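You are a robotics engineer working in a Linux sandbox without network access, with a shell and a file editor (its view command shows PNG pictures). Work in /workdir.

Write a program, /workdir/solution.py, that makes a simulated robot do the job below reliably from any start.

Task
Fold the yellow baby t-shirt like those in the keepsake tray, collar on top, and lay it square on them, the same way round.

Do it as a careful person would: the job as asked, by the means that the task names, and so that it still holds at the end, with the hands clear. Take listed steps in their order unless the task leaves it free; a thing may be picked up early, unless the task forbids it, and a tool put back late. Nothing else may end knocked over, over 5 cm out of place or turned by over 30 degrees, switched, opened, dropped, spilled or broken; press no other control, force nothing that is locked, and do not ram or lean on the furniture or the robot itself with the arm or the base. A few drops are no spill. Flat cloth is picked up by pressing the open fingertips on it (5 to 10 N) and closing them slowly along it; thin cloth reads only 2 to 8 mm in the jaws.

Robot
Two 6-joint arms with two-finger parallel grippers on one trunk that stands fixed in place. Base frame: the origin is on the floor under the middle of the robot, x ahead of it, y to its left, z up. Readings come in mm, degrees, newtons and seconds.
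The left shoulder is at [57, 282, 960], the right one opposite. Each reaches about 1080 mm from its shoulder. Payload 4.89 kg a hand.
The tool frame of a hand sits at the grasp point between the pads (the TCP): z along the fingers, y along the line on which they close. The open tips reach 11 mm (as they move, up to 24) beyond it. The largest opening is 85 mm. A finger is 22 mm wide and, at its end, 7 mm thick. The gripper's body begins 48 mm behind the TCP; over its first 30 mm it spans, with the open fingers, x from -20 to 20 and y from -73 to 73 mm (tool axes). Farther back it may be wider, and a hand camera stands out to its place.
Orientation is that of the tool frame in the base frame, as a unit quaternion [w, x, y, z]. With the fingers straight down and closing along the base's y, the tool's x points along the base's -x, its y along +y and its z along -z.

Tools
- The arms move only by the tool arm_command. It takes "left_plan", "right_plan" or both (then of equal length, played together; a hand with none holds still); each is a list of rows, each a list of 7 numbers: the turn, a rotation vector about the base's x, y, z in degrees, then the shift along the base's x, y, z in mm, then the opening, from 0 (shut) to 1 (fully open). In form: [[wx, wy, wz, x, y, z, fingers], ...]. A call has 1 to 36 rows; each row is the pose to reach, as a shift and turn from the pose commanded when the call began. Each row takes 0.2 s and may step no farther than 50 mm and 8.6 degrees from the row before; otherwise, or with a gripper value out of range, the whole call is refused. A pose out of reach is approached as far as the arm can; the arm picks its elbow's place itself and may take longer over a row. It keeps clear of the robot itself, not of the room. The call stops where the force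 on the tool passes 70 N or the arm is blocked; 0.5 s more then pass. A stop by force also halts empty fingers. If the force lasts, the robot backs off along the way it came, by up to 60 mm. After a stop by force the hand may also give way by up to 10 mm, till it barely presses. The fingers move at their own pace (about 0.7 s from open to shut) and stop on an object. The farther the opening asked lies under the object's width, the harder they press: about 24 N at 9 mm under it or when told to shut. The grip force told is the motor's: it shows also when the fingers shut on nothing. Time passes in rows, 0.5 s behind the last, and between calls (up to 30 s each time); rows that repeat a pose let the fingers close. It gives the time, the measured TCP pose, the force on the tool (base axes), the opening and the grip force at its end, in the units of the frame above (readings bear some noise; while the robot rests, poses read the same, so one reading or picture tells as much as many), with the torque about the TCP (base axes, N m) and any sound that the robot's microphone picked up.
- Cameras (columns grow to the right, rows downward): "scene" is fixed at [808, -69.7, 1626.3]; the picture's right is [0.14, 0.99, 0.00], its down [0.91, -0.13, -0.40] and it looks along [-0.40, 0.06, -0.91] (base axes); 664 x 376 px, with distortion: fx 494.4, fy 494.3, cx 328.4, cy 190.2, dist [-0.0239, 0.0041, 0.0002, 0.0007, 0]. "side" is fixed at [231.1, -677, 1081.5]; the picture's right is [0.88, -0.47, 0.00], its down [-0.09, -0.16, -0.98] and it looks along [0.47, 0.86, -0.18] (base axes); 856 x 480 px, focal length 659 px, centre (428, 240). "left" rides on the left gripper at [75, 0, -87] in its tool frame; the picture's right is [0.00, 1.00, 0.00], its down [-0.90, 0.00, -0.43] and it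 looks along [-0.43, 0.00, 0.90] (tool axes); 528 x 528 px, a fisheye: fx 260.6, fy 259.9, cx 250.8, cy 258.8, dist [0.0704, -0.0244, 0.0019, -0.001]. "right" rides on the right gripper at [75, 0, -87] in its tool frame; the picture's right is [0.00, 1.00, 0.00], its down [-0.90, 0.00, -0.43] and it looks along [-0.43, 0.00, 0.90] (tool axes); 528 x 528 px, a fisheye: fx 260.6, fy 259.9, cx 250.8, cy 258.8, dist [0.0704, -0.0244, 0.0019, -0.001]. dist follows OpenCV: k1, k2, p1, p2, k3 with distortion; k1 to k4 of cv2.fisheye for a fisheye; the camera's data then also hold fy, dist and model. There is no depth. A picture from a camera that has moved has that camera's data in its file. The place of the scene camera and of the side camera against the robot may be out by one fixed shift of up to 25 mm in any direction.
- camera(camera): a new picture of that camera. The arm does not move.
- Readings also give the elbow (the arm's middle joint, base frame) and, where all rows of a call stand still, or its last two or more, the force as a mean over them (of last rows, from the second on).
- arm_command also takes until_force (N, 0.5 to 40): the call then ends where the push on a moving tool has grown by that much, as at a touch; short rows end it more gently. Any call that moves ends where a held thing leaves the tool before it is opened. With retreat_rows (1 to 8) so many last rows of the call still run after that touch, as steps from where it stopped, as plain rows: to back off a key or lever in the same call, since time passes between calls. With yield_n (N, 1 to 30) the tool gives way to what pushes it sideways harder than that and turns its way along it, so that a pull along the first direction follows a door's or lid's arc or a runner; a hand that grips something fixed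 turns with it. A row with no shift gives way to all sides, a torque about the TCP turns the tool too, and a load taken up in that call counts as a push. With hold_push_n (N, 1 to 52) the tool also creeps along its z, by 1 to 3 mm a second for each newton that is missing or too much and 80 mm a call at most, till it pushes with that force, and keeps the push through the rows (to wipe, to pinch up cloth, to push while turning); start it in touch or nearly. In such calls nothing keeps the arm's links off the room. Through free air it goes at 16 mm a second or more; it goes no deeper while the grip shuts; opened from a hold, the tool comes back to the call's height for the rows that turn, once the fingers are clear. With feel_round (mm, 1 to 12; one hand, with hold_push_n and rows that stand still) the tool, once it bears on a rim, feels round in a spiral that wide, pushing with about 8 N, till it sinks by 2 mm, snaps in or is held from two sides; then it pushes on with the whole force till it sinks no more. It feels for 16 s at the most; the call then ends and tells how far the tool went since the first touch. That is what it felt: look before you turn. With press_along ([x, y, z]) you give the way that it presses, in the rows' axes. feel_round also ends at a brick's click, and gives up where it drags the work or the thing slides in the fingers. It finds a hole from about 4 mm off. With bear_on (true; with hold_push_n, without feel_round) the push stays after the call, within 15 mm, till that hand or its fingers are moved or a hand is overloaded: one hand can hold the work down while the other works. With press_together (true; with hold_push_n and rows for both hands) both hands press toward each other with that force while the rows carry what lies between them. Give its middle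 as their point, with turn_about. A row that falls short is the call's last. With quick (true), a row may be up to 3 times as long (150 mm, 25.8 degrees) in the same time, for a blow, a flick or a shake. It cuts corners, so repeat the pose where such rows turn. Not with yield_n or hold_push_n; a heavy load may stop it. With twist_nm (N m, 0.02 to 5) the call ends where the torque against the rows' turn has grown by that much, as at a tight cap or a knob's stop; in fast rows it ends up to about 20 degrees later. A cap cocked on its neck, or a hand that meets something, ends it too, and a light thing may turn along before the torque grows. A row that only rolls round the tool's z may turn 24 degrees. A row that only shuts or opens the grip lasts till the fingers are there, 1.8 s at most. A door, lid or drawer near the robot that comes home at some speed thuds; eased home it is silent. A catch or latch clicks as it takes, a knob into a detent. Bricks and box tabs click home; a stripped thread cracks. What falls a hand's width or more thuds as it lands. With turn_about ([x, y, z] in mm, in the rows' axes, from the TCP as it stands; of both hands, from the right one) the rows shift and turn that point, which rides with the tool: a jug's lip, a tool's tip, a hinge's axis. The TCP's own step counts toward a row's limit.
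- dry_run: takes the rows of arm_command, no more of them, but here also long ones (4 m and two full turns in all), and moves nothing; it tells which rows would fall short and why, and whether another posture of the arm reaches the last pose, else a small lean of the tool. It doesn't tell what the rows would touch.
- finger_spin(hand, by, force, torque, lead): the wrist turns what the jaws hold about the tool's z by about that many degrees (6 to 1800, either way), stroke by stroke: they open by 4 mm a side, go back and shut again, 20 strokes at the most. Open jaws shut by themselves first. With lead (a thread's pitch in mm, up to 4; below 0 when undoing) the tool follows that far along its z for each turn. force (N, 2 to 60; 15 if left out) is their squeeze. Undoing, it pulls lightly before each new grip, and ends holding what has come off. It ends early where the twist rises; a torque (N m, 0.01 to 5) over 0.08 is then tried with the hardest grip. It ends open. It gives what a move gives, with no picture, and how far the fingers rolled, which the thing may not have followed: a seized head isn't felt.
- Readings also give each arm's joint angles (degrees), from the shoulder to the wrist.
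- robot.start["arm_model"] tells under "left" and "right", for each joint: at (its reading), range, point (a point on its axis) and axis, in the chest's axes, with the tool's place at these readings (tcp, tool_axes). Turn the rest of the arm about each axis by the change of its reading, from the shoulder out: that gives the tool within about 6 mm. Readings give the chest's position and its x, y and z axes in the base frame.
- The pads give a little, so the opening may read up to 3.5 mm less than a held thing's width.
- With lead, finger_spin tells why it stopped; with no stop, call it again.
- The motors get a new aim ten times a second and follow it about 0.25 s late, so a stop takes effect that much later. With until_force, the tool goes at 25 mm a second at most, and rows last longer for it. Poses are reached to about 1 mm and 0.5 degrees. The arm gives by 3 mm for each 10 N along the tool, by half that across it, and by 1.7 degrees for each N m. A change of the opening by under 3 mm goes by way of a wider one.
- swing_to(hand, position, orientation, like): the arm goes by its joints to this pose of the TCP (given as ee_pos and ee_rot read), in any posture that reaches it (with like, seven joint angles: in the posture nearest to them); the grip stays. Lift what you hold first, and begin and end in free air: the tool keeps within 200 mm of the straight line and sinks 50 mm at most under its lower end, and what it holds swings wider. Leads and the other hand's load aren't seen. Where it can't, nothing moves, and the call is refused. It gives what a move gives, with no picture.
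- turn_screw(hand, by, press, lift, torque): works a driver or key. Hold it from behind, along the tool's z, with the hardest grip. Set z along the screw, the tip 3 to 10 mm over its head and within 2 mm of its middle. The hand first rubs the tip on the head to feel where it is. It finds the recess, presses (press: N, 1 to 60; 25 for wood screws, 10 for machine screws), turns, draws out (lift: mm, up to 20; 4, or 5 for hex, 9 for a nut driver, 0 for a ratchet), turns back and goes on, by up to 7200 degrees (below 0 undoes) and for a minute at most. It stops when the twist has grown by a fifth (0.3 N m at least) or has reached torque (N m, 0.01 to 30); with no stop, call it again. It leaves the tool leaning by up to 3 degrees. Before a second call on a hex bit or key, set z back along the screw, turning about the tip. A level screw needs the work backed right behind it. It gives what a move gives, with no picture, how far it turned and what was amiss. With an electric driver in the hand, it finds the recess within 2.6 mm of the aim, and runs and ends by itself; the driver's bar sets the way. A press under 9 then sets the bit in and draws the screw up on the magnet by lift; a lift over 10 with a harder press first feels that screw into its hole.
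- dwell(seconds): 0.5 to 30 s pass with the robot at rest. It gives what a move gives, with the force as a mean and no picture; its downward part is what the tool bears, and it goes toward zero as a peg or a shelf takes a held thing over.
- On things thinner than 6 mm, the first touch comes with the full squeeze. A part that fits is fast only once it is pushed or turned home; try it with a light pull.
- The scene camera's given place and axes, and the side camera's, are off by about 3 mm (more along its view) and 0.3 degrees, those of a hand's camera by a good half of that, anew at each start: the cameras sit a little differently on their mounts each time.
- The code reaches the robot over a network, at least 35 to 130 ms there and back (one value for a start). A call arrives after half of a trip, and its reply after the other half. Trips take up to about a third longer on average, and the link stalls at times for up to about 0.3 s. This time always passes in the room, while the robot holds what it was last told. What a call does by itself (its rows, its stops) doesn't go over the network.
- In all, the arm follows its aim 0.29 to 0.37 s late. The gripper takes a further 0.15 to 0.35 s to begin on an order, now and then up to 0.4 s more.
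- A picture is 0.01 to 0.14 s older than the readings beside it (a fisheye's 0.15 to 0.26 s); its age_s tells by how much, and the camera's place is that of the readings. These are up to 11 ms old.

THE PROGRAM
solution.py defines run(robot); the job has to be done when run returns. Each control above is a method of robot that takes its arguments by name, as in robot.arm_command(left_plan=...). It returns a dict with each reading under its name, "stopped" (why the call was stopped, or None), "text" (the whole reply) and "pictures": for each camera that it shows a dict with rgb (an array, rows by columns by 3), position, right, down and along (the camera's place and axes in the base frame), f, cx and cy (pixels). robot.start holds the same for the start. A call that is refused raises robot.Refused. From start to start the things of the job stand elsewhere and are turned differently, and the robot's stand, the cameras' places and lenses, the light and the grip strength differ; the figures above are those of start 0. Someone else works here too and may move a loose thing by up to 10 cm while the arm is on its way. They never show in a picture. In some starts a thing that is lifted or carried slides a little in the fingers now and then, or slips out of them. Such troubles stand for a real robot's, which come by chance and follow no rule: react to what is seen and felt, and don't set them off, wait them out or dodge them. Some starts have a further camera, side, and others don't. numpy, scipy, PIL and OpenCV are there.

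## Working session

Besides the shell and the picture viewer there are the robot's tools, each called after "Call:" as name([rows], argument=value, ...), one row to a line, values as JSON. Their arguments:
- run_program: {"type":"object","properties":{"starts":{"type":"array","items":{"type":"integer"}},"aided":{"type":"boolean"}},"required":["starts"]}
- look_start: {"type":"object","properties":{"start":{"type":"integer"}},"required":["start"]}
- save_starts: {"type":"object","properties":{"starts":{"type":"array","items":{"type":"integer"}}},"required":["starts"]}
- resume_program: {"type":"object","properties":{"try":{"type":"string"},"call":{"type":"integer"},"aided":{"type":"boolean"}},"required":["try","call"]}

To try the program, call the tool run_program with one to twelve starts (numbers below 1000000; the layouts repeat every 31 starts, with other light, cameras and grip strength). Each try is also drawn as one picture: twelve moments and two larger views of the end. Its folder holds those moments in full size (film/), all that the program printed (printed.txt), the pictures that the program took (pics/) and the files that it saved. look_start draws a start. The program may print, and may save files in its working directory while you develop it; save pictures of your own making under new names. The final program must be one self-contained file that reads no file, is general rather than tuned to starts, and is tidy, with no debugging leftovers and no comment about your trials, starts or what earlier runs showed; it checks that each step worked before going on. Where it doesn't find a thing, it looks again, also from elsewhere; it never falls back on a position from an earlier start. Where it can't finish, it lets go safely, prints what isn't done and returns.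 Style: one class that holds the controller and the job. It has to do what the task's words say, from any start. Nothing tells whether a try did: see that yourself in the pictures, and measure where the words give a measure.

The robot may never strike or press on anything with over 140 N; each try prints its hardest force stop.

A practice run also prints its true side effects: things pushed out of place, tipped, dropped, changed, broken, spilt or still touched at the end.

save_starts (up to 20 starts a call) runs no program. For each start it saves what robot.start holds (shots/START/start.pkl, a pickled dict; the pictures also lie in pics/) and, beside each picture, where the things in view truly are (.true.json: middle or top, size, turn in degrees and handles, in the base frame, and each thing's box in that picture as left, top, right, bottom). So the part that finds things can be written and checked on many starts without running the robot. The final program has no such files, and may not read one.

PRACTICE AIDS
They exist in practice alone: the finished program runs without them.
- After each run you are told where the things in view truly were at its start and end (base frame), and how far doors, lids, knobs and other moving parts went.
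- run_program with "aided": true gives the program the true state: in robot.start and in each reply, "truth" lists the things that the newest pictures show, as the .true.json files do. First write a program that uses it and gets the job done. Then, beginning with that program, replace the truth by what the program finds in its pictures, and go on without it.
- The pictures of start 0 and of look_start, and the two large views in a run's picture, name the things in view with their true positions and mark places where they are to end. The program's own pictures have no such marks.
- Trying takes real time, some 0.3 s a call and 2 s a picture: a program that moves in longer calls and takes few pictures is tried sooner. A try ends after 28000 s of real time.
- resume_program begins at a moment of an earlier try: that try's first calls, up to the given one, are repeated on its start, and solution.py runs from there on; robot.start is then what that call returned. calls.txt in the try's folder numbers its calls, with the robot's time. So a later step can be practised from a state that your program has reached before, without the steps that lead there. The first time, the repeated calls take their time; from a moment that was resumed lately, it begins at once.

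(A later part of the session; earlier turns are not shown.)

View /workdir/pics/a.png

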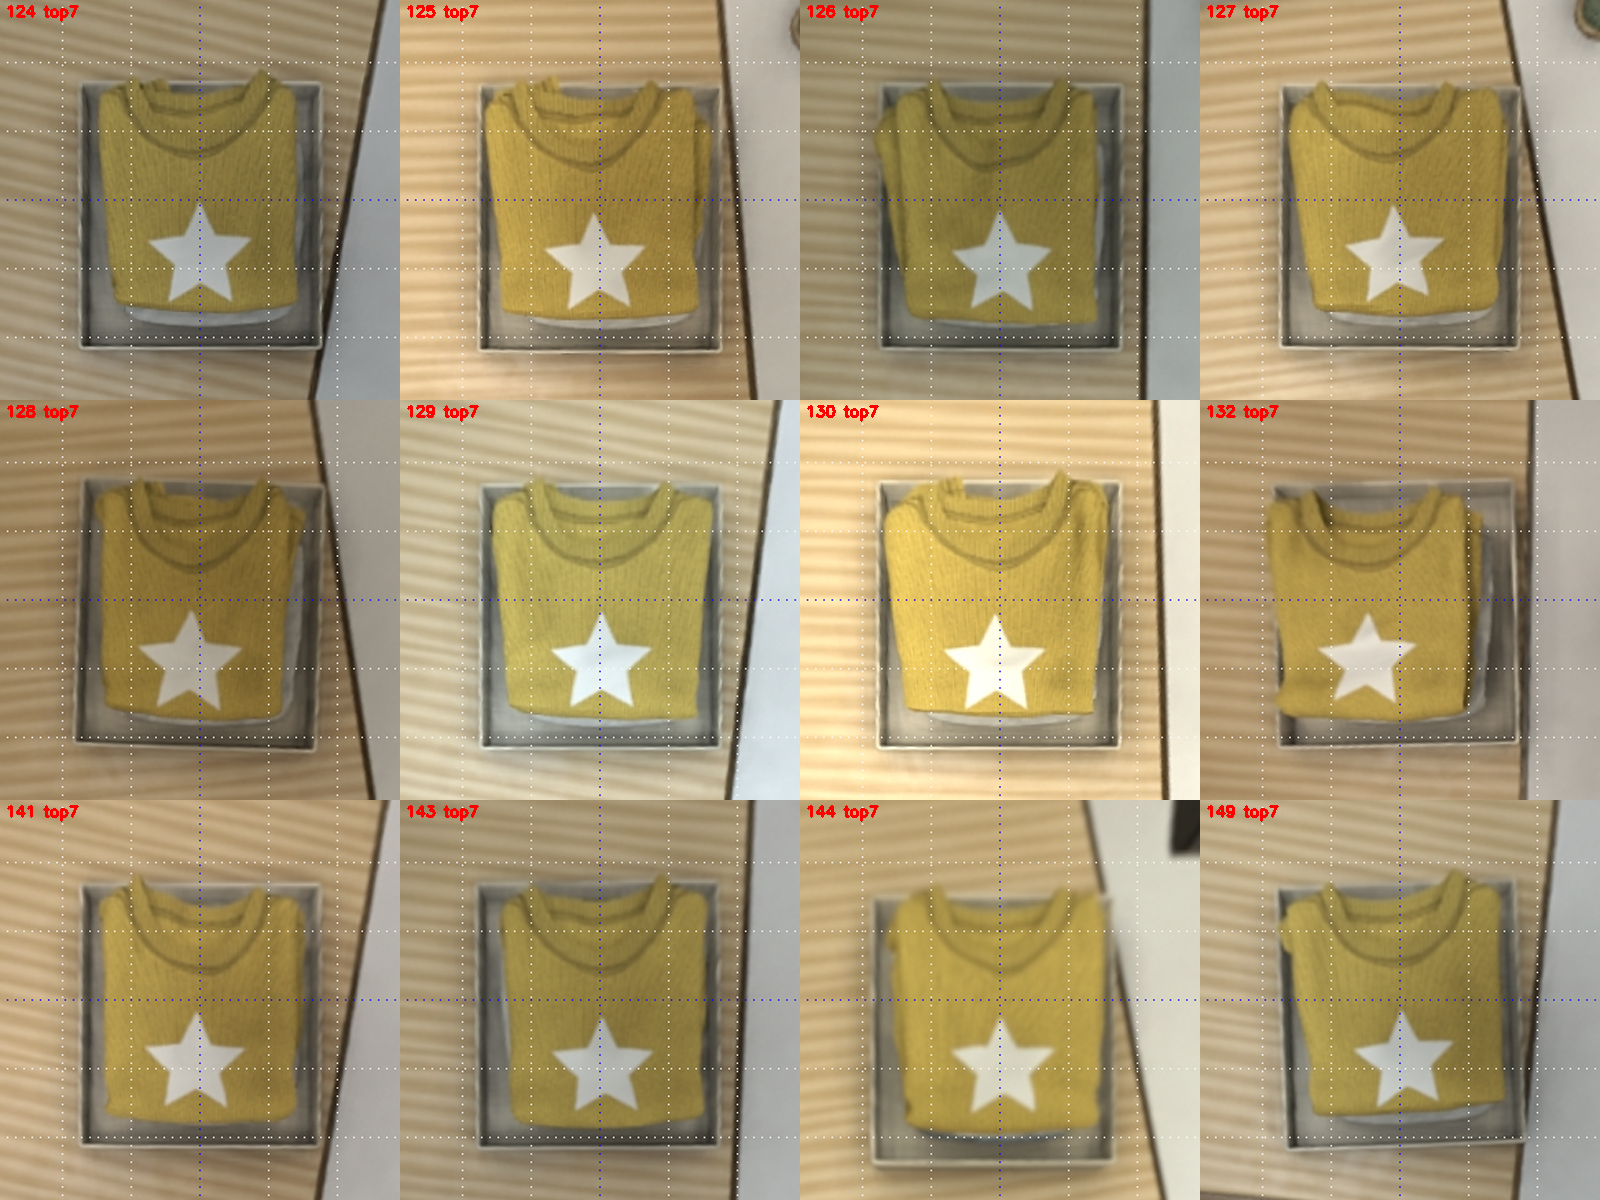

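```bash
cd /workdir && cat src/main.py
```

```text
"""Fold the yellow baby t-shirt and lay it on the folded tops in the keepsake tray.

Both hands turn the shirt's two sides under, lift the strip by its middle so that it hangs folded in
half, and lay it on the stack with the collar on top. The left arm cannot reach the tray where it
stands, so the tray is drawn nearer for that step and pushed back afterwards.

A frame is (x, y, heading in degrees). In it u runs to the left and v along the heading, which is the
way the collar points. Heights count from the table top. Lengths are in mm.
"""
import cv2
import numpy as np
from scipy.spatial.transform import Rotation


class ShirtFolder:
    SIDE = {'left': 1, 'right': -1}
    CELL = 2.0                      # size of a pixel in the top views
    HALF_OUTLINE = [(133, -174), (134, 25), (171, 14), (213, 85), (60, 164), (47, 175), (20, 164)]
    TRAY = (99, 109)                # half width and half length of the tray
    RIM, STACK = 25, 44             # heights of the tray's rim and of the stack in it
    LAYING = [(96, 205, -30), (96, 172, -30), (21, 87, -30), (-38, 32, -32), (-62, 16, -35)]

    def __init__(self, robot):
        self.robot = robot
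        self.state = robot.start
        self.grip = {hand: min(1.0, robot.start[hand + '_opening'] / 85) for hand in self.SIDE}
        self.base = {hand: np.add(robot.start['arm_model'][hand]['point'][0], robot.start['chest position'])
                     for hand in self.SIDE}
        self.yellow = {}            # the shirt's tint in each camera
        self.table = 0.0            # z of the table top
        self.wall = None            # frame on the table's back edge, heading into the wall

    # ---- geometry ----

    @staticmethod
    def axes(frame):
        angle = np.radians(frame[2])
        return np.array([-np.sin(angle), np.cos(angle)]), np.array([np.cos(angle), np.sin(angle)])

    def shifted(self, frame, u, v, turn=0.0):
        left, ahead = self.axes(frame)
        return np.array([*(frame[:2] + u * left + v * ahead), frame[2] + turn])

    def local(self, frame, place):
        """(u, v) of a place in a frame."""
        return np.array(self.axes(frame)) @ (place[:2] - frame[:2])

    def pose(self, frame, u, v, height, spin=0, lean_u=0, lean_v=0, tips=22):
        """TCP pose of a downward tool whose fingertips, so far beyond the TCP, are at (u, v, height).

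        The fingers close along u unless they are spun; a lean moves the wrist that way.
        """
        left, ahead = self.axes(frame)
        lean = Rotation.from_rotvec([*(lean_v * left - lean_u * ahead), 0], degrees=True)
        rot = lean * Rotation.from_euler('yz', [180, frame[2] + spin], degrees=True)
        return np.array([*self.shifted(frame, u, v)[:2], self.table + height]) - rot.apply([0, 0, tips]), rot

    def room(self, hand, pose):
        """For a tool pose: how much farther the arm could stretch, and its wrist's distance from the wall."""
        axis = pose[1].apply([0, 0, 1])
        wrist = pose[0] - 242 * axis - self.base[hand]
        heading = np.arctan2(wrist[1], wrist[0]) + self.SIDE[hand] * np.arcsin(min(1, 134 / np.hypot(*wrist[:2])))
        ahead = np.array([np.cos(heading), np.sin(heading), 0])
        aside = np.cross([0, 0, 1], ahead)
        link = np.cross(axis, aside)
        wrist = wrist - 100 * link / np.linalg.norm(link)
        housing = self.base[hand] + wrist + 182 * self.SIDE[hand] * aside
        clearance = np.inf if self.wall is None else -self.local(self.wall, housing)[1] - 25
        return 817 - np.hypot(wrist @ ahead, wrist[2]), clearance

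    def in_reach(self, hand, poses):
        return all(22 < self.room(hand, pose)[0] < 655 for pose in poses)

    # ---- motion ----

    def where(self, hand):
        w, x, y, z = self.state[hand + '_ee_rot']
        return np.array(self.state[hand + '_ee_pos'], float), Rotation.from_quat([x, y, z, w])

    def command(self, rows, **options):
        self.state = self.robot.arm_command(**{hand + '_plan': plan for hand, plan in rows.items()}, **options)
        self.grip.update({hand: plan[-1][6] for hand, plan in rows.items()})

    def follow(self, ways, grip, step=45, **options):
        """Take the hands together through their poses. Tells whether they arrived."""
        tracks = {hand: [self.where(hand)] for hand in ways}
        for goals in zip(*ways.values()):
            legs = [(track, place - track[-1][0], (rot * track[-1][1].inv()).as_rotvec(degrees=True))
                    for track, (place, rot) in zip(tracks.values(), goals)]
            count = 1 + int(max(max(np.linalg.norm(shift) / step, np.linalg.norm(turn) / 7.5) for _, shift, turn in legs))
            for track, shift, turn in legs:
                place, rot = track[-1]
                track += [(place + part * shift, Rotation.from_rotvec(part * turn, degrees=True) * rot)
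                          for part in np.arange(1, count + 1) / count]
        for first in range(1, max(map(len, tracks.values())), 36):
            rows = {}
            for hand, track in tracks.items():
                origin, facing = self.where(hand)
                rows[hand] = [[*(rot * facing.inv()).as_rotvec(degrees=True).tolist(), *(place - origin).tolist(), grip]
                              for place, rot in track[first:first + 36]]
            self.command(rows, **options)
            if self.state['stopped']:
                return False
        return all(np.linalg.norm(self.where(hand)[0] - track[-1][0]) < 15 for hand, track in tracks.items())

    def move(self, ways, grip, step=45):
        if not self.follow(ways, grip, step):
            raise RuntimeError('a hand did not get where it was sent: %s' % (self.state['stopped'] or 'out of reach'))

    def fingers(self, hands, openings, **options):
        self.command({hand: [[0, 0, 0, 0, 0, 0, opening] for opening in openings] for hand in hands}, **options)

    def holds(self, hand):
        return self.state[hand + '_opening'] > 1.2

    def touch(self, hands, force):
        """Let the open fingertips creep down until they press on the cloth."""
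        for _ in range(4):
            self.fingers(hands, [self.grip[hands[0]]] * 5, hold_push_n=force)
            if all(self.state[hand + '_ft_force'][2] > 1.5 for hand in hands):
                return
        raise RuntimeError('the fingertips found nothing to press on')

    def pinch(self, hands, force):
        """Close the pressing fingertips along the cloth. Tells whether all caught it."""
        opening = self.grip[hands[0]]
        self.fingers(hands, [opening, opening, 0.66 * opening, 0.33 * opening, 0, 0], hold_push_n=force)
        return all(map(self.holds, hands))

    def view_pose(self, hand, frame):
        """A pose from which the hand's camera looks down on a frame, drawn back as far as the arm needs."""
        home = self.local(frame, self.base[hand])
        du, dv = home / np.linalg.norm(home)
        poses = [self.pose(frame, back * du, back * dv - 16, 268, 0, back * du / 5, back * dv / 5 - 10)
                 for back in range(0, 250, 10)]
        return next((pose for pose in poses if self.in_reach(hand, [pose])), poses[-1])

    def look(self, left, right):
        """Pictures from above these two frames."""
        self.move({'left': [self.view_pose('left', left)], 'right': [self.view_pose('right', right)]}, 1.0)
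        return [self.picture(hand) for hand in self.SIDE]

    # ---- pictures ----

    def prepare(self, name, pic):
        """Add layers: tint (1 on the shirt, 0 on wood, -0.5 on white), log brightness, and where both are known."""
        rgb = cv2.GaussianBlur(pic['rgb'].astype('f4'), (0, 0), 0.7) + 4
        lit = cv2.erode((rgb.max(2) > 42).astype('u1'), np.ones((3, 3)))
        tint = np.log(rgb[..., 1] / rgb[..., 2])
        core = cv2.erode(lit * (tint > 0.48).astype('u1'), np.ones((7, 7))) > 0
        if core.sum() > 1000:
            self.yellow[name] = float(np.median(tint[core]))
        layers = [1 + (tint - self.yellow.get(name, 0.67)) / 0.4, np.log(rgb[..., 1]), np.ones_like(tint)]
        return dict(pic, layers=np.dstack(layers) * lit[..., None])

    def picture(self, name):
        return self.prepare(name, self.robot.camera(camera=name)['pictures'][name])

    @staticmethod
    def warp(pic, points):
        """A picture's layers at the places where it shows these points."""
        x, y, z = np.moveaxis((points - pic['position']) @ np.array([pic['right'], pic['down'], pic['along']]).T, -1, 0)
        k = list(pic.get('dist', [])) + [0] * 4
        if pic.get('model') == 'fisheye':
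            off = np.hypot(x, y) + 1e-9
            t = np.arctan2(off, z)
            gain = t * np.polyval([k[3], k[2], k[1], k[0], 1], t * t) / off
            seen = t < 1.35
        else:
            depth = np.maximum(z, 1)
            r2 = (x * x + y * y) / depth ** 2
            gain = np.polyval([k[1], k[0], 1], r2) / depth
            seen = (z > 1) & (r2 < 1.5)
        columns = np.where(seen, pic['f'] * gain * x + pic['cx'], -9).astype('f4')
        rows = np.where(seen, pic.get('fy', pic['f']) * gain * y + pic['cy'], -9).astype('f4')
        return cv2.remap(pic['layers'], columns, rows, cv2.INTER_LINEAR)

    def grid(self, half, cell=CELL):
        """u and v of the pixels of a square top view."""
        steps = cell * np.arange(int(half / cell), -int(half / cell) - 1, -1)
        return np.meshgrid(steps, steps)

    def top_view(self, pics, frame, height, half, cell=CELL):
        """Tint, brightness and known area of a level plane; the steepest view counts most."""
        (u, v), (left, ahead) = self.grid(half, cell), self.axes(frame)
        points = np.dstack([frame[:2] + u[..., None] * left + v[..., None] * ahead, np.full(u.shape, self.table + height)])
        total = 0
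        for pic in pics:
            rays = (points - pic['position']) ** 2
            total = total + self.warp(pic, points) * (rays[..., 2:] / rays.sum(2, keepdims=True)) ** 3
        known = total[..., 2] > 0.008
        tint, light = (total[..., i] / np.maximum(total[..., 2], 0.008) * known for i in (0, 1))
        return tint.astype('f4'), light.astype('f4'), known

    def cloth_view(self, pics, frame, height, half):
        """1 where the shirt is seen, -1 where bare wood is seen, 0 elsewhere."""
        tint, _, known = self.top_view(pics, frame, height, half)
        return np.clip(4 * tint - 2, -1, 1) * (known & (tint > -0.25))

    def register(self, view, frame, pattern, turns):
        """The frame in which a pattern agrees best with a top view, and the share of it that agrees."""
        size, best = len(pattern), (-np.inf, frame)
        for turn in turns:
            matrix = cv2.getRotationMatrix2D(((size - 1) / 2,) * 2, float(turn), 1)
            turned = cv2.warpAffine(pattern.astype('f4'), matrix, (size, size))
            scores = cv2.matchTemplate(view.astype('f4'), turned, cv2.TM_CCORR)
            _, score, _, corner = cv2.minMaxLoc(cv2.GaussianBlur(scores, (0, 0), 0.8))
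            if score > best[0]:
                best = score, self.shifted(frame, *self.CELL * ((len(view) - size) / 2 - np.array(corner)), turn)
        return best[1], best[0] / np.abs(pattern).sum()

    def bordered(self, mask):
        """Pattern of a shape: 1 on it and -1 in a band around it."""
        return 2.0 * mask - (cv2.distanceTransform((~mask).astype('u1'), cv2.DIST_L2, 3) < 25 / self.CELL)

    def flat_shape(self):
        mask = np.zeros(self.grid(260)[0].shape, 'u1')
        outline = np.array(self.HALF_OUTLINE + [(-u, v) for u, v in self.HALF_OUTLINE[::-1]])
        return cv2.fillPoly(mask, [np.round(16 * (260 - outline) / self.CELL).astype('i4')], 1, shift=4) > 0

    # ---- finding things ----

    def stereo_height(self, pics, frame, heights, half, cell):
        """The height at which the pictures agree best on the shirt's outline, and how well they do."""
        scores = []
        for height in heights:
            views = [self.top_view([pic], frame, height, half, cell) for pic in pics]
            both = either = 0
            for i, (tint, _, known) in enumerate(views):
                for other, _, other_known in views[:i]:
                    pair = np.clip(2 * np.array([tint, other])[:, known & other_known] - 0.5, 0, 1)
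                    both, either = both + pair.min(0).sum(), either + pair.max(0).sum()
            scores.append(both / (either + 2000 / cell ** 2))
        return heights[int(np.argmax(scores))], max(scores)

    def fit_shirt(self, pics, frame, pattern, turns):
        frame, _ = self.register(self.cloth_view(pics, frame, 5, 420), frame, pattern, turns)
        return self.register(self.cloth_view(pics, frame, 5, 280), frame, pattern, np.arange(-4, 4.1, 0.5))

    def fit_wall(self, pics, shirt):
        frame = self.shifted(shirt, 0, 290)
        tint, _, known = self.top_view(pics, frame, 0, 420)
        u, v = self.grid(260)
        view = np.clip(8 * tint + 2, -1, 1) * known
        return self.register(view, frame, -np.sign(v) * (abs(v) < 30) * (abs(u) < 250), np.arange(-30, 30.1, 1))

    def fit_tray(self, pics, frame, reach):
        """The tray's frame if it stands within reach of this frame, else None."""
        u, v = self.grid(180)
        outside = np.maximum(abs(u) - self.TRAY[0], abs(v) - self.TRAY[1])
        tint, _, known = self.top_view(pics, frame, self.RIM, 180 + reach)
        pale = np.clip(-12 * cv2.GaussianBlur(tint, (0, 0), 2) - 2, -1, 1) * (known & (tint < 0.5))
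        box = (outside < 0) - 2.0 * ((outside > 0) & (outside < 25))
        frame, _ = self.register(pale, frame, box, np.arange(-40, 41, 4))
        tint, light, known = self.top_view(pics, frame, self.RIM, 204)
        weight = (known & (tint < 0.5)).astype('f4')
        around = cv2.GaussianBlur(light * weight, (0, 0), 3) / (cv2.GaussianBlur(weight, (0, 0), 3) + 1e-6)
        rim = 2.0 * (abs(outside + 1) < 2) - (abs(outside + 7) < 4)
        return self.register(np.clip(10 * (light - around), -1, 1) * weight, frame, rim, np.arange(-6, 6.1, 0.5))

    def cloth_shape(self, pics, frame, height):
        """The largest patch of shirt around a frame, as a mask with its holes filled."""
        mask = cv2.morphologyEx((self.cloth_view(pics, frame, height, 260) > 0).astype('u1'), cv2.MORPH_OPEN, np.ones((3, 3)))
        contours = cv2.findContours(mask, cv2.RETR_EXTERNAL, cv2.CHAIN_APPROX_NONE)[0]
        if not contours:
            raise RuntimeError('the shirt is not in view')
        return cv2.drawContours(0 * mask, [max(contours, key=cv2.contourArea)], 0, 1, -1) > 0

    def edges(self, mask):
        """v, left edge and right edge of each row of a shape, from the collar's end on."""
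        u, v = self.grid(260)
        rows = mask.any(1)
        return v[rows, 0], np.where(mask, u, -999).max(1)[rows] + 1, np.where(mask, u, 999).min(1)[rows] - 1

    def fit_box(self, pics, frame, height):
        """Frame, width and length of the folded shirt."""
        for _ in range(2):
            v, left, right = self.edges(self.cloth_shape(pics, frame, height))
            body = slice(len(v) // 6, len(v) - len(v) // 12)
            slope, offset = np.polyfit(v[body], (left + right)[body] / 2, 1)
            middle = (v[0] + v[-1]) / 2
            frame = self.shifted(frame, offset + slope * middle, middle, np.degrees(np.arctan(slope)))
        return frame, left.max() - right.min(), v[0] - v[-1] + self.CELL

    def has_moved(self, frame, shape, height):
        """Whether the hands, close above the shirt, see it elsewhere than it was measured."""
        pics = [self.picture(hand) for hand in self.SIDE]
        now, _ = self.register(self.cloth_view(pics, frame, height, 380), frame, self.bordered(shape), range(-15, 16, 5))
        return np.linalg.norm(now[:2] - frame[:2]) > 12 or abs(now[2] - frame[2]) > 6

    def find_shirt(self):
        """Find the flat shirt and, roughly, the height of the table."""
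        pics = [self.prepare(name, pic) for name, pic in self.robot.start['pictures'].items() if name != 'side']
        ahead = np.array([650.0, 0, 0])
        for spots in ((250, -250), (550, 100), (-100, -550), None):
            self.table = 0.0
            height, agreement = self.stereo_height(pics, ahead, np.arange(500, 950, 10), 720, 10)
            cloth = self.top_view(pics, ahead, height, 720, 10)[0] > 0.5
            if agreement > 0.4 and cloth.sum() > 300:
                self.table = height - 3.0
                rough = self.shifted(ahead, *(np.median(axis[cloth]) for axis in self.grid(720, 10)))
                pics = self.look(rough, self.shifted(rough, -380, 0))
                self.table += self.stereo_height(pics, rough, np.arange(-24, 31, 2), 320, 4)[0] - 3
                shirt, agreement = self.fit_shirt(pics, rough, self.bordered(self.flat_shape()), range(-180, 180, 6))
                if agreement > 0.7:
                    return shirt
            if spots:
                level = max(self.where(hand)[0][2] for hand in self.SIDE) - self.table
                self.move({hand: [self.pose(ahead, u, -120, level, lean_v=-10)] for hand, u in zip(self.SIDE, spots)}, 1.0)
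                pics = [self.picture(name) for name in ('left', 'right', 'scene')]
        raise RuntimeError('no shirt was found lying flat')

    def find_tray(self, shirt, guess):
        """Look at shirt and tray, if need be from several places. Gives the pictures and the tray's frame."""
        for u, v in ((0, 0), (40, -80), (-120, 0), (100, 80)):
            spot = self.shifted(guess, u, v)
            room = max(0, 260 - self.local(spot, shirt)[0])
            pics = self.look(self.shifted(shirt, room, 0), spot)
            tray, agreement = self.fit_tray(pics, spot, 200)
            if agreement > 0.3:
                return pics, tray
        raise RuntimeError('the tray was not found')

    # ---- the job ----

    def along_wall(self, frame, distance):
        return frame + [*(distance * self.axes(self.wall)[0]), 0]

    def grasp_poses(self, hand, frame, way):
        """Poses of a hand on the strip's middle for a way of (v, height, lean). Near the trunk it leans less."""
        side, poses = self.SIDE[hand], []
        for v, height, wanted in way:
            for lean in range(wanted, 16):
                pose = self.pose(frame, 48 * side, v, height, -90 * side, 6 + 7 * side, lean)
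                if (pose[0] - pose[1].apply([0, 0, 242]))[0] > 340:
                    break
            poses.append(pose)
        return poses

    def laying_poses(self, hand, tray):
        return self.grasp_poses(hand, tray, [(v, self.STACK + height, lean) for v, height, lean in self.LAYING])

    def working_place(self, tray):
        """The nearest place along the wall where both hands reach over the tray."""
        for distance in range(0, 400, 10):
            place = self.along_wall(tray, distance)
            if self.in_reach('left', self.laying_poses('left', self.shifted(place, -10, 0))):
                return place
        raise RuntimeError('the tray cannot be brought within reach of both hands')

    def side_poses(self, hand, shirt, side, width, way):
        """Poses of a hand on a side's fold line, for (outward, height, lean share, drag) along a way."""
        v, tilt = (132, 0) if hand == 'left' else (-145, 30)
        for lean in sorted(range(-30, 31, 2), key=abs):
            poses = [self.pose(self.along_wall(shirt, drag), side * (width + out), v, height, 0, side * share * tilt, lean)
                     for out, height, share, drag in way]
            if all(self.room(hand, pose)[1] > 10 for pose in poses) and self.in_reach(hand, poses):
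                return poses
        raise RuntimeError('the %s hand has no room to fold the side' % hand)

    def fold_side(self, shirt, shape, side, widths, drag):
        """Lift a side by its fold line so that it hangs, and lay the shirt down on it."""
        back = max(0, 120 - 0.6 * drag)
        approach = [(0, 148, 0, 0), (0, 53, 0, 0), (0, 14, 0, 0)]
        turning = [(-10, 28, 0, 0), (-0.45 * back, 93, 0, 0), (-back, 138, 0.3, 0), (15 - back, 118, 0.7, 0),
                   (58 - back, 63, 1, 0), (93 - back, 28, 1, 0), (0, 13, 1, drag)]
        leaving = [(22, 68, 1, drag), (15, 148, 0, drag)]
        poses = {hand: self.side_poses(hand, shirt, side, widths[hand], approach + turning + leaving) for hand in self.SIDE}
        self.move({hand: way[:2] for hand, way in poses.items()}, 0.35)
        if self.has_moved(shirt, shape, 5):
            self.move({hand: way[:1] for hand, way in poses.items()}, 0.35)
            return False
        self.move({hand: way[2:3] for hand, way in poses.items()}, 0.35)
        self.touch(list(self.SIDE), 7)
        if not self.pinch(list(self.SIDE), 7):
            raise RuntimeError('pinch missed')
        self.table = self.where('right')[0][2] - 26.3
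        poses = {hand: self.side_poses(hand, shirt, side, widths[hand], approach + turning + leaving) for hand in self.SIDE}
        self.move({hand: way[3:-2] for hand, way in poses.items()}, 0.0, 22)
        if not all(map(self.holds, self.SIDE)):
            raise RuntimeError('slipped')
        self.fingers(self.SIDE, [0.25] * 3)
        self.move({hand: way[-2:] for hand, way in poses.items()}, 0.25)
        return True

    def push_tray(self, tray, goal):
        """Slide the tray sideways with the right hand's open fingertips against its outer wall."""
        side = -np.sign(self.local(tray, goal)[0])
        wall = self.TRAY[0] + 15

        def pose(frame, gap, height):
            return self.pose(frame, side * (wall + gap), offset, height, 90, 30, tips=0)

        for offset in (0, -8, -16, -24):
            if self.in_reach('right', [pose(tray, 20, 75)]):
                break
        clear = self.view_pose('left', self.along_wall(max(tray, goal, key=lambda f: self.local(self.wall, f)[0]), 470))
        self.move({'left': [clear], 'right': [pose(tray, 20 * side, 190)]}, 1.0)
        self.fit_tray([self.picture('right')], tray, 110)
        self.move({'right': [pose(tray, 20, 75)]}, 1.0)
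        if self.follow({'right': [pose(tray, 20, 22)]}, 1.0, until_force=8):
            self.follow({'right': [pose(tray, 0, 22), pose(goal, 0, 22)]}, 1.0, until_force=20)
        place, rot = self.where('right')
        aside = place + [*(side * 12 * self.axes(tray)[0]), 0]
        self.move({'right': [(aside, rot), (aside + [0, 0, 60], rot), pose(goal, 20 * side, 190)]}, 1.0)

    def fold_onto_stack(self, strip, shape, tray):
        def poses(frame, way):
            return {hand: self.grasp_poses(hand, frame, way) for hand in self.SIDE}

        self.move({hand: self.grasp_poses(hand, self.shifted(strip, 60 * side, 0), [(9, 168, 0)])
                   + self.grasp_poses(hand, strip, [(9, 68, 0)]) for hand, side in self.SIDE.items()}, 0.65)
        if self.has_moved(strip, shape, 12):
            print('moved?')
        self.move(poses(strip, [(9, 16, 0)]), 0.65)
        self.touch(list(self.SIDE), 9)
        if not self.pinch(list(self.SIDE), 9):
            raise RuntimeError('pinch missed')
        self.move(poses(strip, [(9, 180, -10), (15, 245, -30)]), 0.0, 30)
        self.move({hand: self.laying_poses(hand, tray)[:1] for hand in self.SIDE}, 0.0, 30)
        self.over_tray(tray)
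        self.move({hand: self.laying_poses(hand, tray)[1:] for hand in self.SIDE}, 0.0, 20)
        if not all(map(self.holds, self.SIDE)):
            raise RuntimeError('slipped')
        self.fingers(self.SIDE, [0.25] * 3)
        self.move({hand: [(place - rot.apply([0, 0, 60]), rot)]
                   + self.grasp_poses(hand, self.shifted(tray, 60 * side, 0), [(-60, 220, -15)])
                   for hand, side in self.SIDE.items() for place, rot in [self.where(hand)]}, 0.25)

    def over_tray(self, tray):
        pics = [self.picture(hand) for hand in self.SIDE]
        now, agreement = self.fit_tray(pics, tray, 110)

    def job(self):
        shirt = self.find_shirt()
        pics, tray = self.find_tray(shirt, self.shifted(shirt, -380, 0))
        flat = self.flat_shape()
        shirt, _ = self.fit_shirt(pics, shirt, self.bordered(flat), [0])
        self.wall, _ = self.fit_wall(pics, shirt)
        drag = max(25, 240 - self.local(self.wall, shirt)[0] + self.local(self.wall, self.working_place(tray))[0])
        while not self.in_reach('left', [self.pose(self.along_wall(shirt, drag), -95, 132, 68, lean_v=-12)]):
            drag += 10
        if not self.fold_side(shirt, flat, 1, {'left': 68, 'right': 73}, drag):
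            raise RuntimeError('moved')
        shirt = self.along_wall(shirt, drag)
        pics, tray = self.find_tray(shirt, tray)
        shirt, _ = self.fit_shirt(pics, shirt, self.bordered(flat) * (self.grid(260)[0] < 30), range(-20, 21, 4))
        if not self.fold_side(shirt, self.cloth_shape(pics, shirt, 8), -1, {'left': 68, 'right': 73}, 0):
            raise RuntimeError('moved')
        pics, home = self.find_tray(shirt, tray)
        strip, width, length = self.fit_box(pics[:1], shirt, 12)
        tray = home
        goal = self.working_place(home)
        if np.linalg.norm(goal[:2] - home[:2]) > 5:
            self.push_tray(home, goal)
            pics, tray = self.find_tray(strip, goal)
            strip, width, length = self.fit_box(pics[:1], strip, 12)
        self.fold_onto_stack(strip, self.cloth_shape(pics[:1], strip, 12), tray)
        pics, tray = self.find_tray(strip, tray)
        self.fit_box(pics[1:], tray, self.STACK + 20)
        if np.linalg.norm(tray[:2] - home[:2]) > 12:
            self.push_tray(tray, home)
            pics, tray = self.find_tray(strip, home)
        self.fit_box(pics[1:], tray, self.STACK + 20)

    def run(self):
        try:
            self.job()
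        except (RuntimeError, self.robot.Refused) as trouble:
            print('Not done:', trouble)


def run(robot):
    ShirtFolder(robot).run()
```

```bash
cd /workdir && cat src/trailer.py build.sh dev/summ.sh dev/tops.py; ls; ls dev runs | head -100
```

```text
# ======== dev instrumentation ========
import time as _t, json as _j, inspect as _i
_T0 = _t.time(); _F = open('log.txt', 'w')
def _log(*a): print('[%4.0f]' % (_t.time() - _T0), *a, file=_F, flush=True)
def _r(x):
    if isinstance(x, (tuple, list)): return [_r(y) for y in x if not isinstance(y, (dict, list))]
    if isinstance(x, np.ndarray): return x.round(1).tolist() if x.size < 9 else 'arr'
    if isinstance(x, (float, np.floating)): return round(float(x), 2)
    return x if isinstance(x, (int, str, bool, type(None), np.bool_, np.integer)) else '.'
class _Robot:
    def __init__(s, r): s.r = r; s.start = r.start; s.Refused = r.Refused; s.n = 0; s.np = 0
    def __getattr__(s, name):
        def call(**kw):
            who = '<'.join(f.function for f in _i.stack()[1:6] if f.function not in ('command', 'follow', 'move', 'run', 'w', 'picture', '<listcomp>'))
            try: L = getattr(s.r, name)(**kw)
            except s.Refused as e: _log('REFUSED', who, e); raise
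            s.n += 1
            if name == 'camera': s.np += 1; _log('#%d' % s.n, 'pic', s.np, kw['camera'], who); return L
            _log('#%d' % s.n, who, 't=%.0f' % L['t'], 'STOP ' + L['stopped'] if L['stopped'] else '', *['%s:%s F%s o%s g%s' % (h[0], np.round(L[h + '_ee_pos']).astype(int).tolist(), L[h + '_ft_force'], L[h + '_opening'], L[h + '_grasp_force']) for h in ('left', 'right') if h + '_plan' in kw])
            extra = [x for x in L['text'].split('\n') if x and not x.startswith(('t:', 'left', 'right', 'chest'))]
            if extra: _log('    TEXT', extra)
            return L
        return call
def _wrap(name):
    f = getattr(ShirtFolder, name, None)
    if f is None: return
    def w(self, *a, **k):
        out = f(self, *a, **k)
        _log('  =', name, _r(a), '->', _r(out), 'table %.1f' % self.table)
        if name == 'fit_box':
            v, l, r = self.edges(self.cloth_shape(a[0], out[0], a[2])); ix = np.linspace(len(v) * .12, len(v) * .96, 6).astype(int)
            _log('    rel', _r(self.local(a[1], out[0])), _r(out[0][2] - a[1][2]), 'edges', ' '.join('%d:%d/%d' % (v[i], l[i], r[i]) for i in ix))
            print('box', _r(self.local(a[1], out[0])), _r(out[0][2] - a[1][2]), _r(out[1:]), [int(l[i] - r[i]) for i in ix]) if a[2] > 40 else None
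        if name in ('fit_box', 'fit_shirt'):
            self._k = getattr(self, '_k', 0) + 1
            fr = a[1] if name == 'fit_box' else out[0]; h = a[2] if name == 'fit_box' else 5
            p = a[0][0]; (u, v), (lf, ah) = self.grid(230, 1), self.axes(fr)
            pts = np.dstack([fr[:2] + u[..., None] * lf + v[..., None] * ah, np.full(u.shape, self.table + h)])
            im = self.warp(dict(p, layers=np.ascontiguousarray(p['rgb'])), pts)[:, :, ::-1].copy()
            for q in range(30, 460, 50): im[q, ::6] = im[::6, q] = (255, 0, 0) if q == 230 else (255, 255, 255)
            cv2.imwrite('top%d.png' % self._k, im)
        return out
    setattr(ShirtFolder, name, w)
for _n in 'stereo_height fit_shirt fit_wall fit_tray fit_box has_moved working_place fold_side push_tray'.split(): _wrap(_n)
def run(robot):
    import traceback
    try: ShirtFolder(_Robot(robot)).run()
    except Exception: print(traceback.format_exc()[-900:])
cd /workdir; cat src/main.py src/trailer.py > solution.py; python3 -m py_compile solution.py && echo built
cd /workdir; R=$(printf %03d $1)
grep -E "STOP|TEXT|REFUSED" runs/${R}_*/log.txt | cut -c1-260 | head -20
for d in runs/${R}_*; do echo ${d#*start} $(grep -E "fit_tray.*110\]" $d/log.txt | python3 -c "
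import sys,re,numpy as np
for l in sys.stdin:
    n=list(map(float,re.findall(r'-?\d+\.?\d*',l.split('fit_tray')[1]))); print('d%.0f/%.1f q%.2f'%(np.hypot(n[4]-n[0],n[5]-n[1]),n[6]-n[2],n[7]),end=' | ')") mv$(grep -c "has_moved.*True" $d/log.txt) $(grep -E "<pinch" $d/log.txt | grep -o " o[0-9.]* g[0-9]*" | tr -d '\n o'| sed 's/g\([0-9]*\)\([0-9]\.\)/g\1 \2/g') $(grep -m1 "edges" $d/log.txt | cut -c12-); done
import sys,glob,cv2,numpy as np
# tops.py run which(-1 = last) [cols] [w]
run=int(sys.argv[1]); which=[int(x) for x in sys.argv[2].split(',')]; cols=int(sys.argv[3]); w=int(sys.argv[4]); crop=int(sys.argv[5]) if len(sys.argv)>5 else 0
ims=[]
for d in sorted(glob.glob(f'/workdir/runs/{run:03d}_*'),key=lambda d:int(d.split('start')[1].split('_')[0])):
    fs=sorted(glob.glob(d+'/top*.png'),key=lambda f:int(f.split('top')[-1][:-4]))
    for k in which:
        try: f=fs[k]
        except IndexError: ims.append(np.zeros((w,w,3),'u1')); continue
        im=cv2.imread(f); im=im[crop:len(im)-crop,crop:len(im)-crop]; im=cv2.resize(im,(w,w),interpolation=cv2.INTER_AREA if w<len(im) else cv2.INTER_CUBIC)
        cv2.putText(im,d.split('start')[1]+' '+f.split('/')[-1][:-4],(5,16),0,.5,(0,0,255),2); ims.append(im)
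ims+=[np.zeros((w,w,3),'u1')]*(-len(ims)%cols)
cv2.imwrite('/workdir/pics/a.png',np.vstack([np.hstack(ims[i:i+cols]) for i in range(0,len(ims),cols)]))
__pycache__
build.sh
dev
pics
runs
shots
solution.py
src
start0
dev:
base.py
c1.py
c2.py
cam.py
crop.py
e1.py
e2.py
e3.py
e4.py
e5.py
e5lib.py
e6.py
e7.py
mont.py
p1.py
reach.py
seg.py
summ.sh
sv.py
t1.py
t2.py
tab.py
tops.py

runs:
003_start17
004_start0
005_start0
006_start0
007_start0
008_start0
009_start0
010_start0
011_start0
011_start31
011_start62
012_start0
012_start1
012_start10
012_start11
012_start2
012_start3
012_start4
012_start5
012_start6
012_start7
012_start8
012_start9
013_start43
013_start44
013_start45
013_start46
013_start47
013_start48
013_start49
013_start50
013_start51
013_start52
013_start53
013_start54
014_start86
014_start87
014_start88
014_start89
014_start90
014_start91
014_start92
015_start100
015_start101
015_start102
015_start103
015_start104
015_start105
015_start106
015_start107
015_start108
015_start109
015_start110
015_start111
016_start8
017_start8
018_start124
018_start125
018_start126
018_start127
018_start128
018_start129
018_start130
018_start132
018_start141
018_start143
018_start144
018_start149
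```

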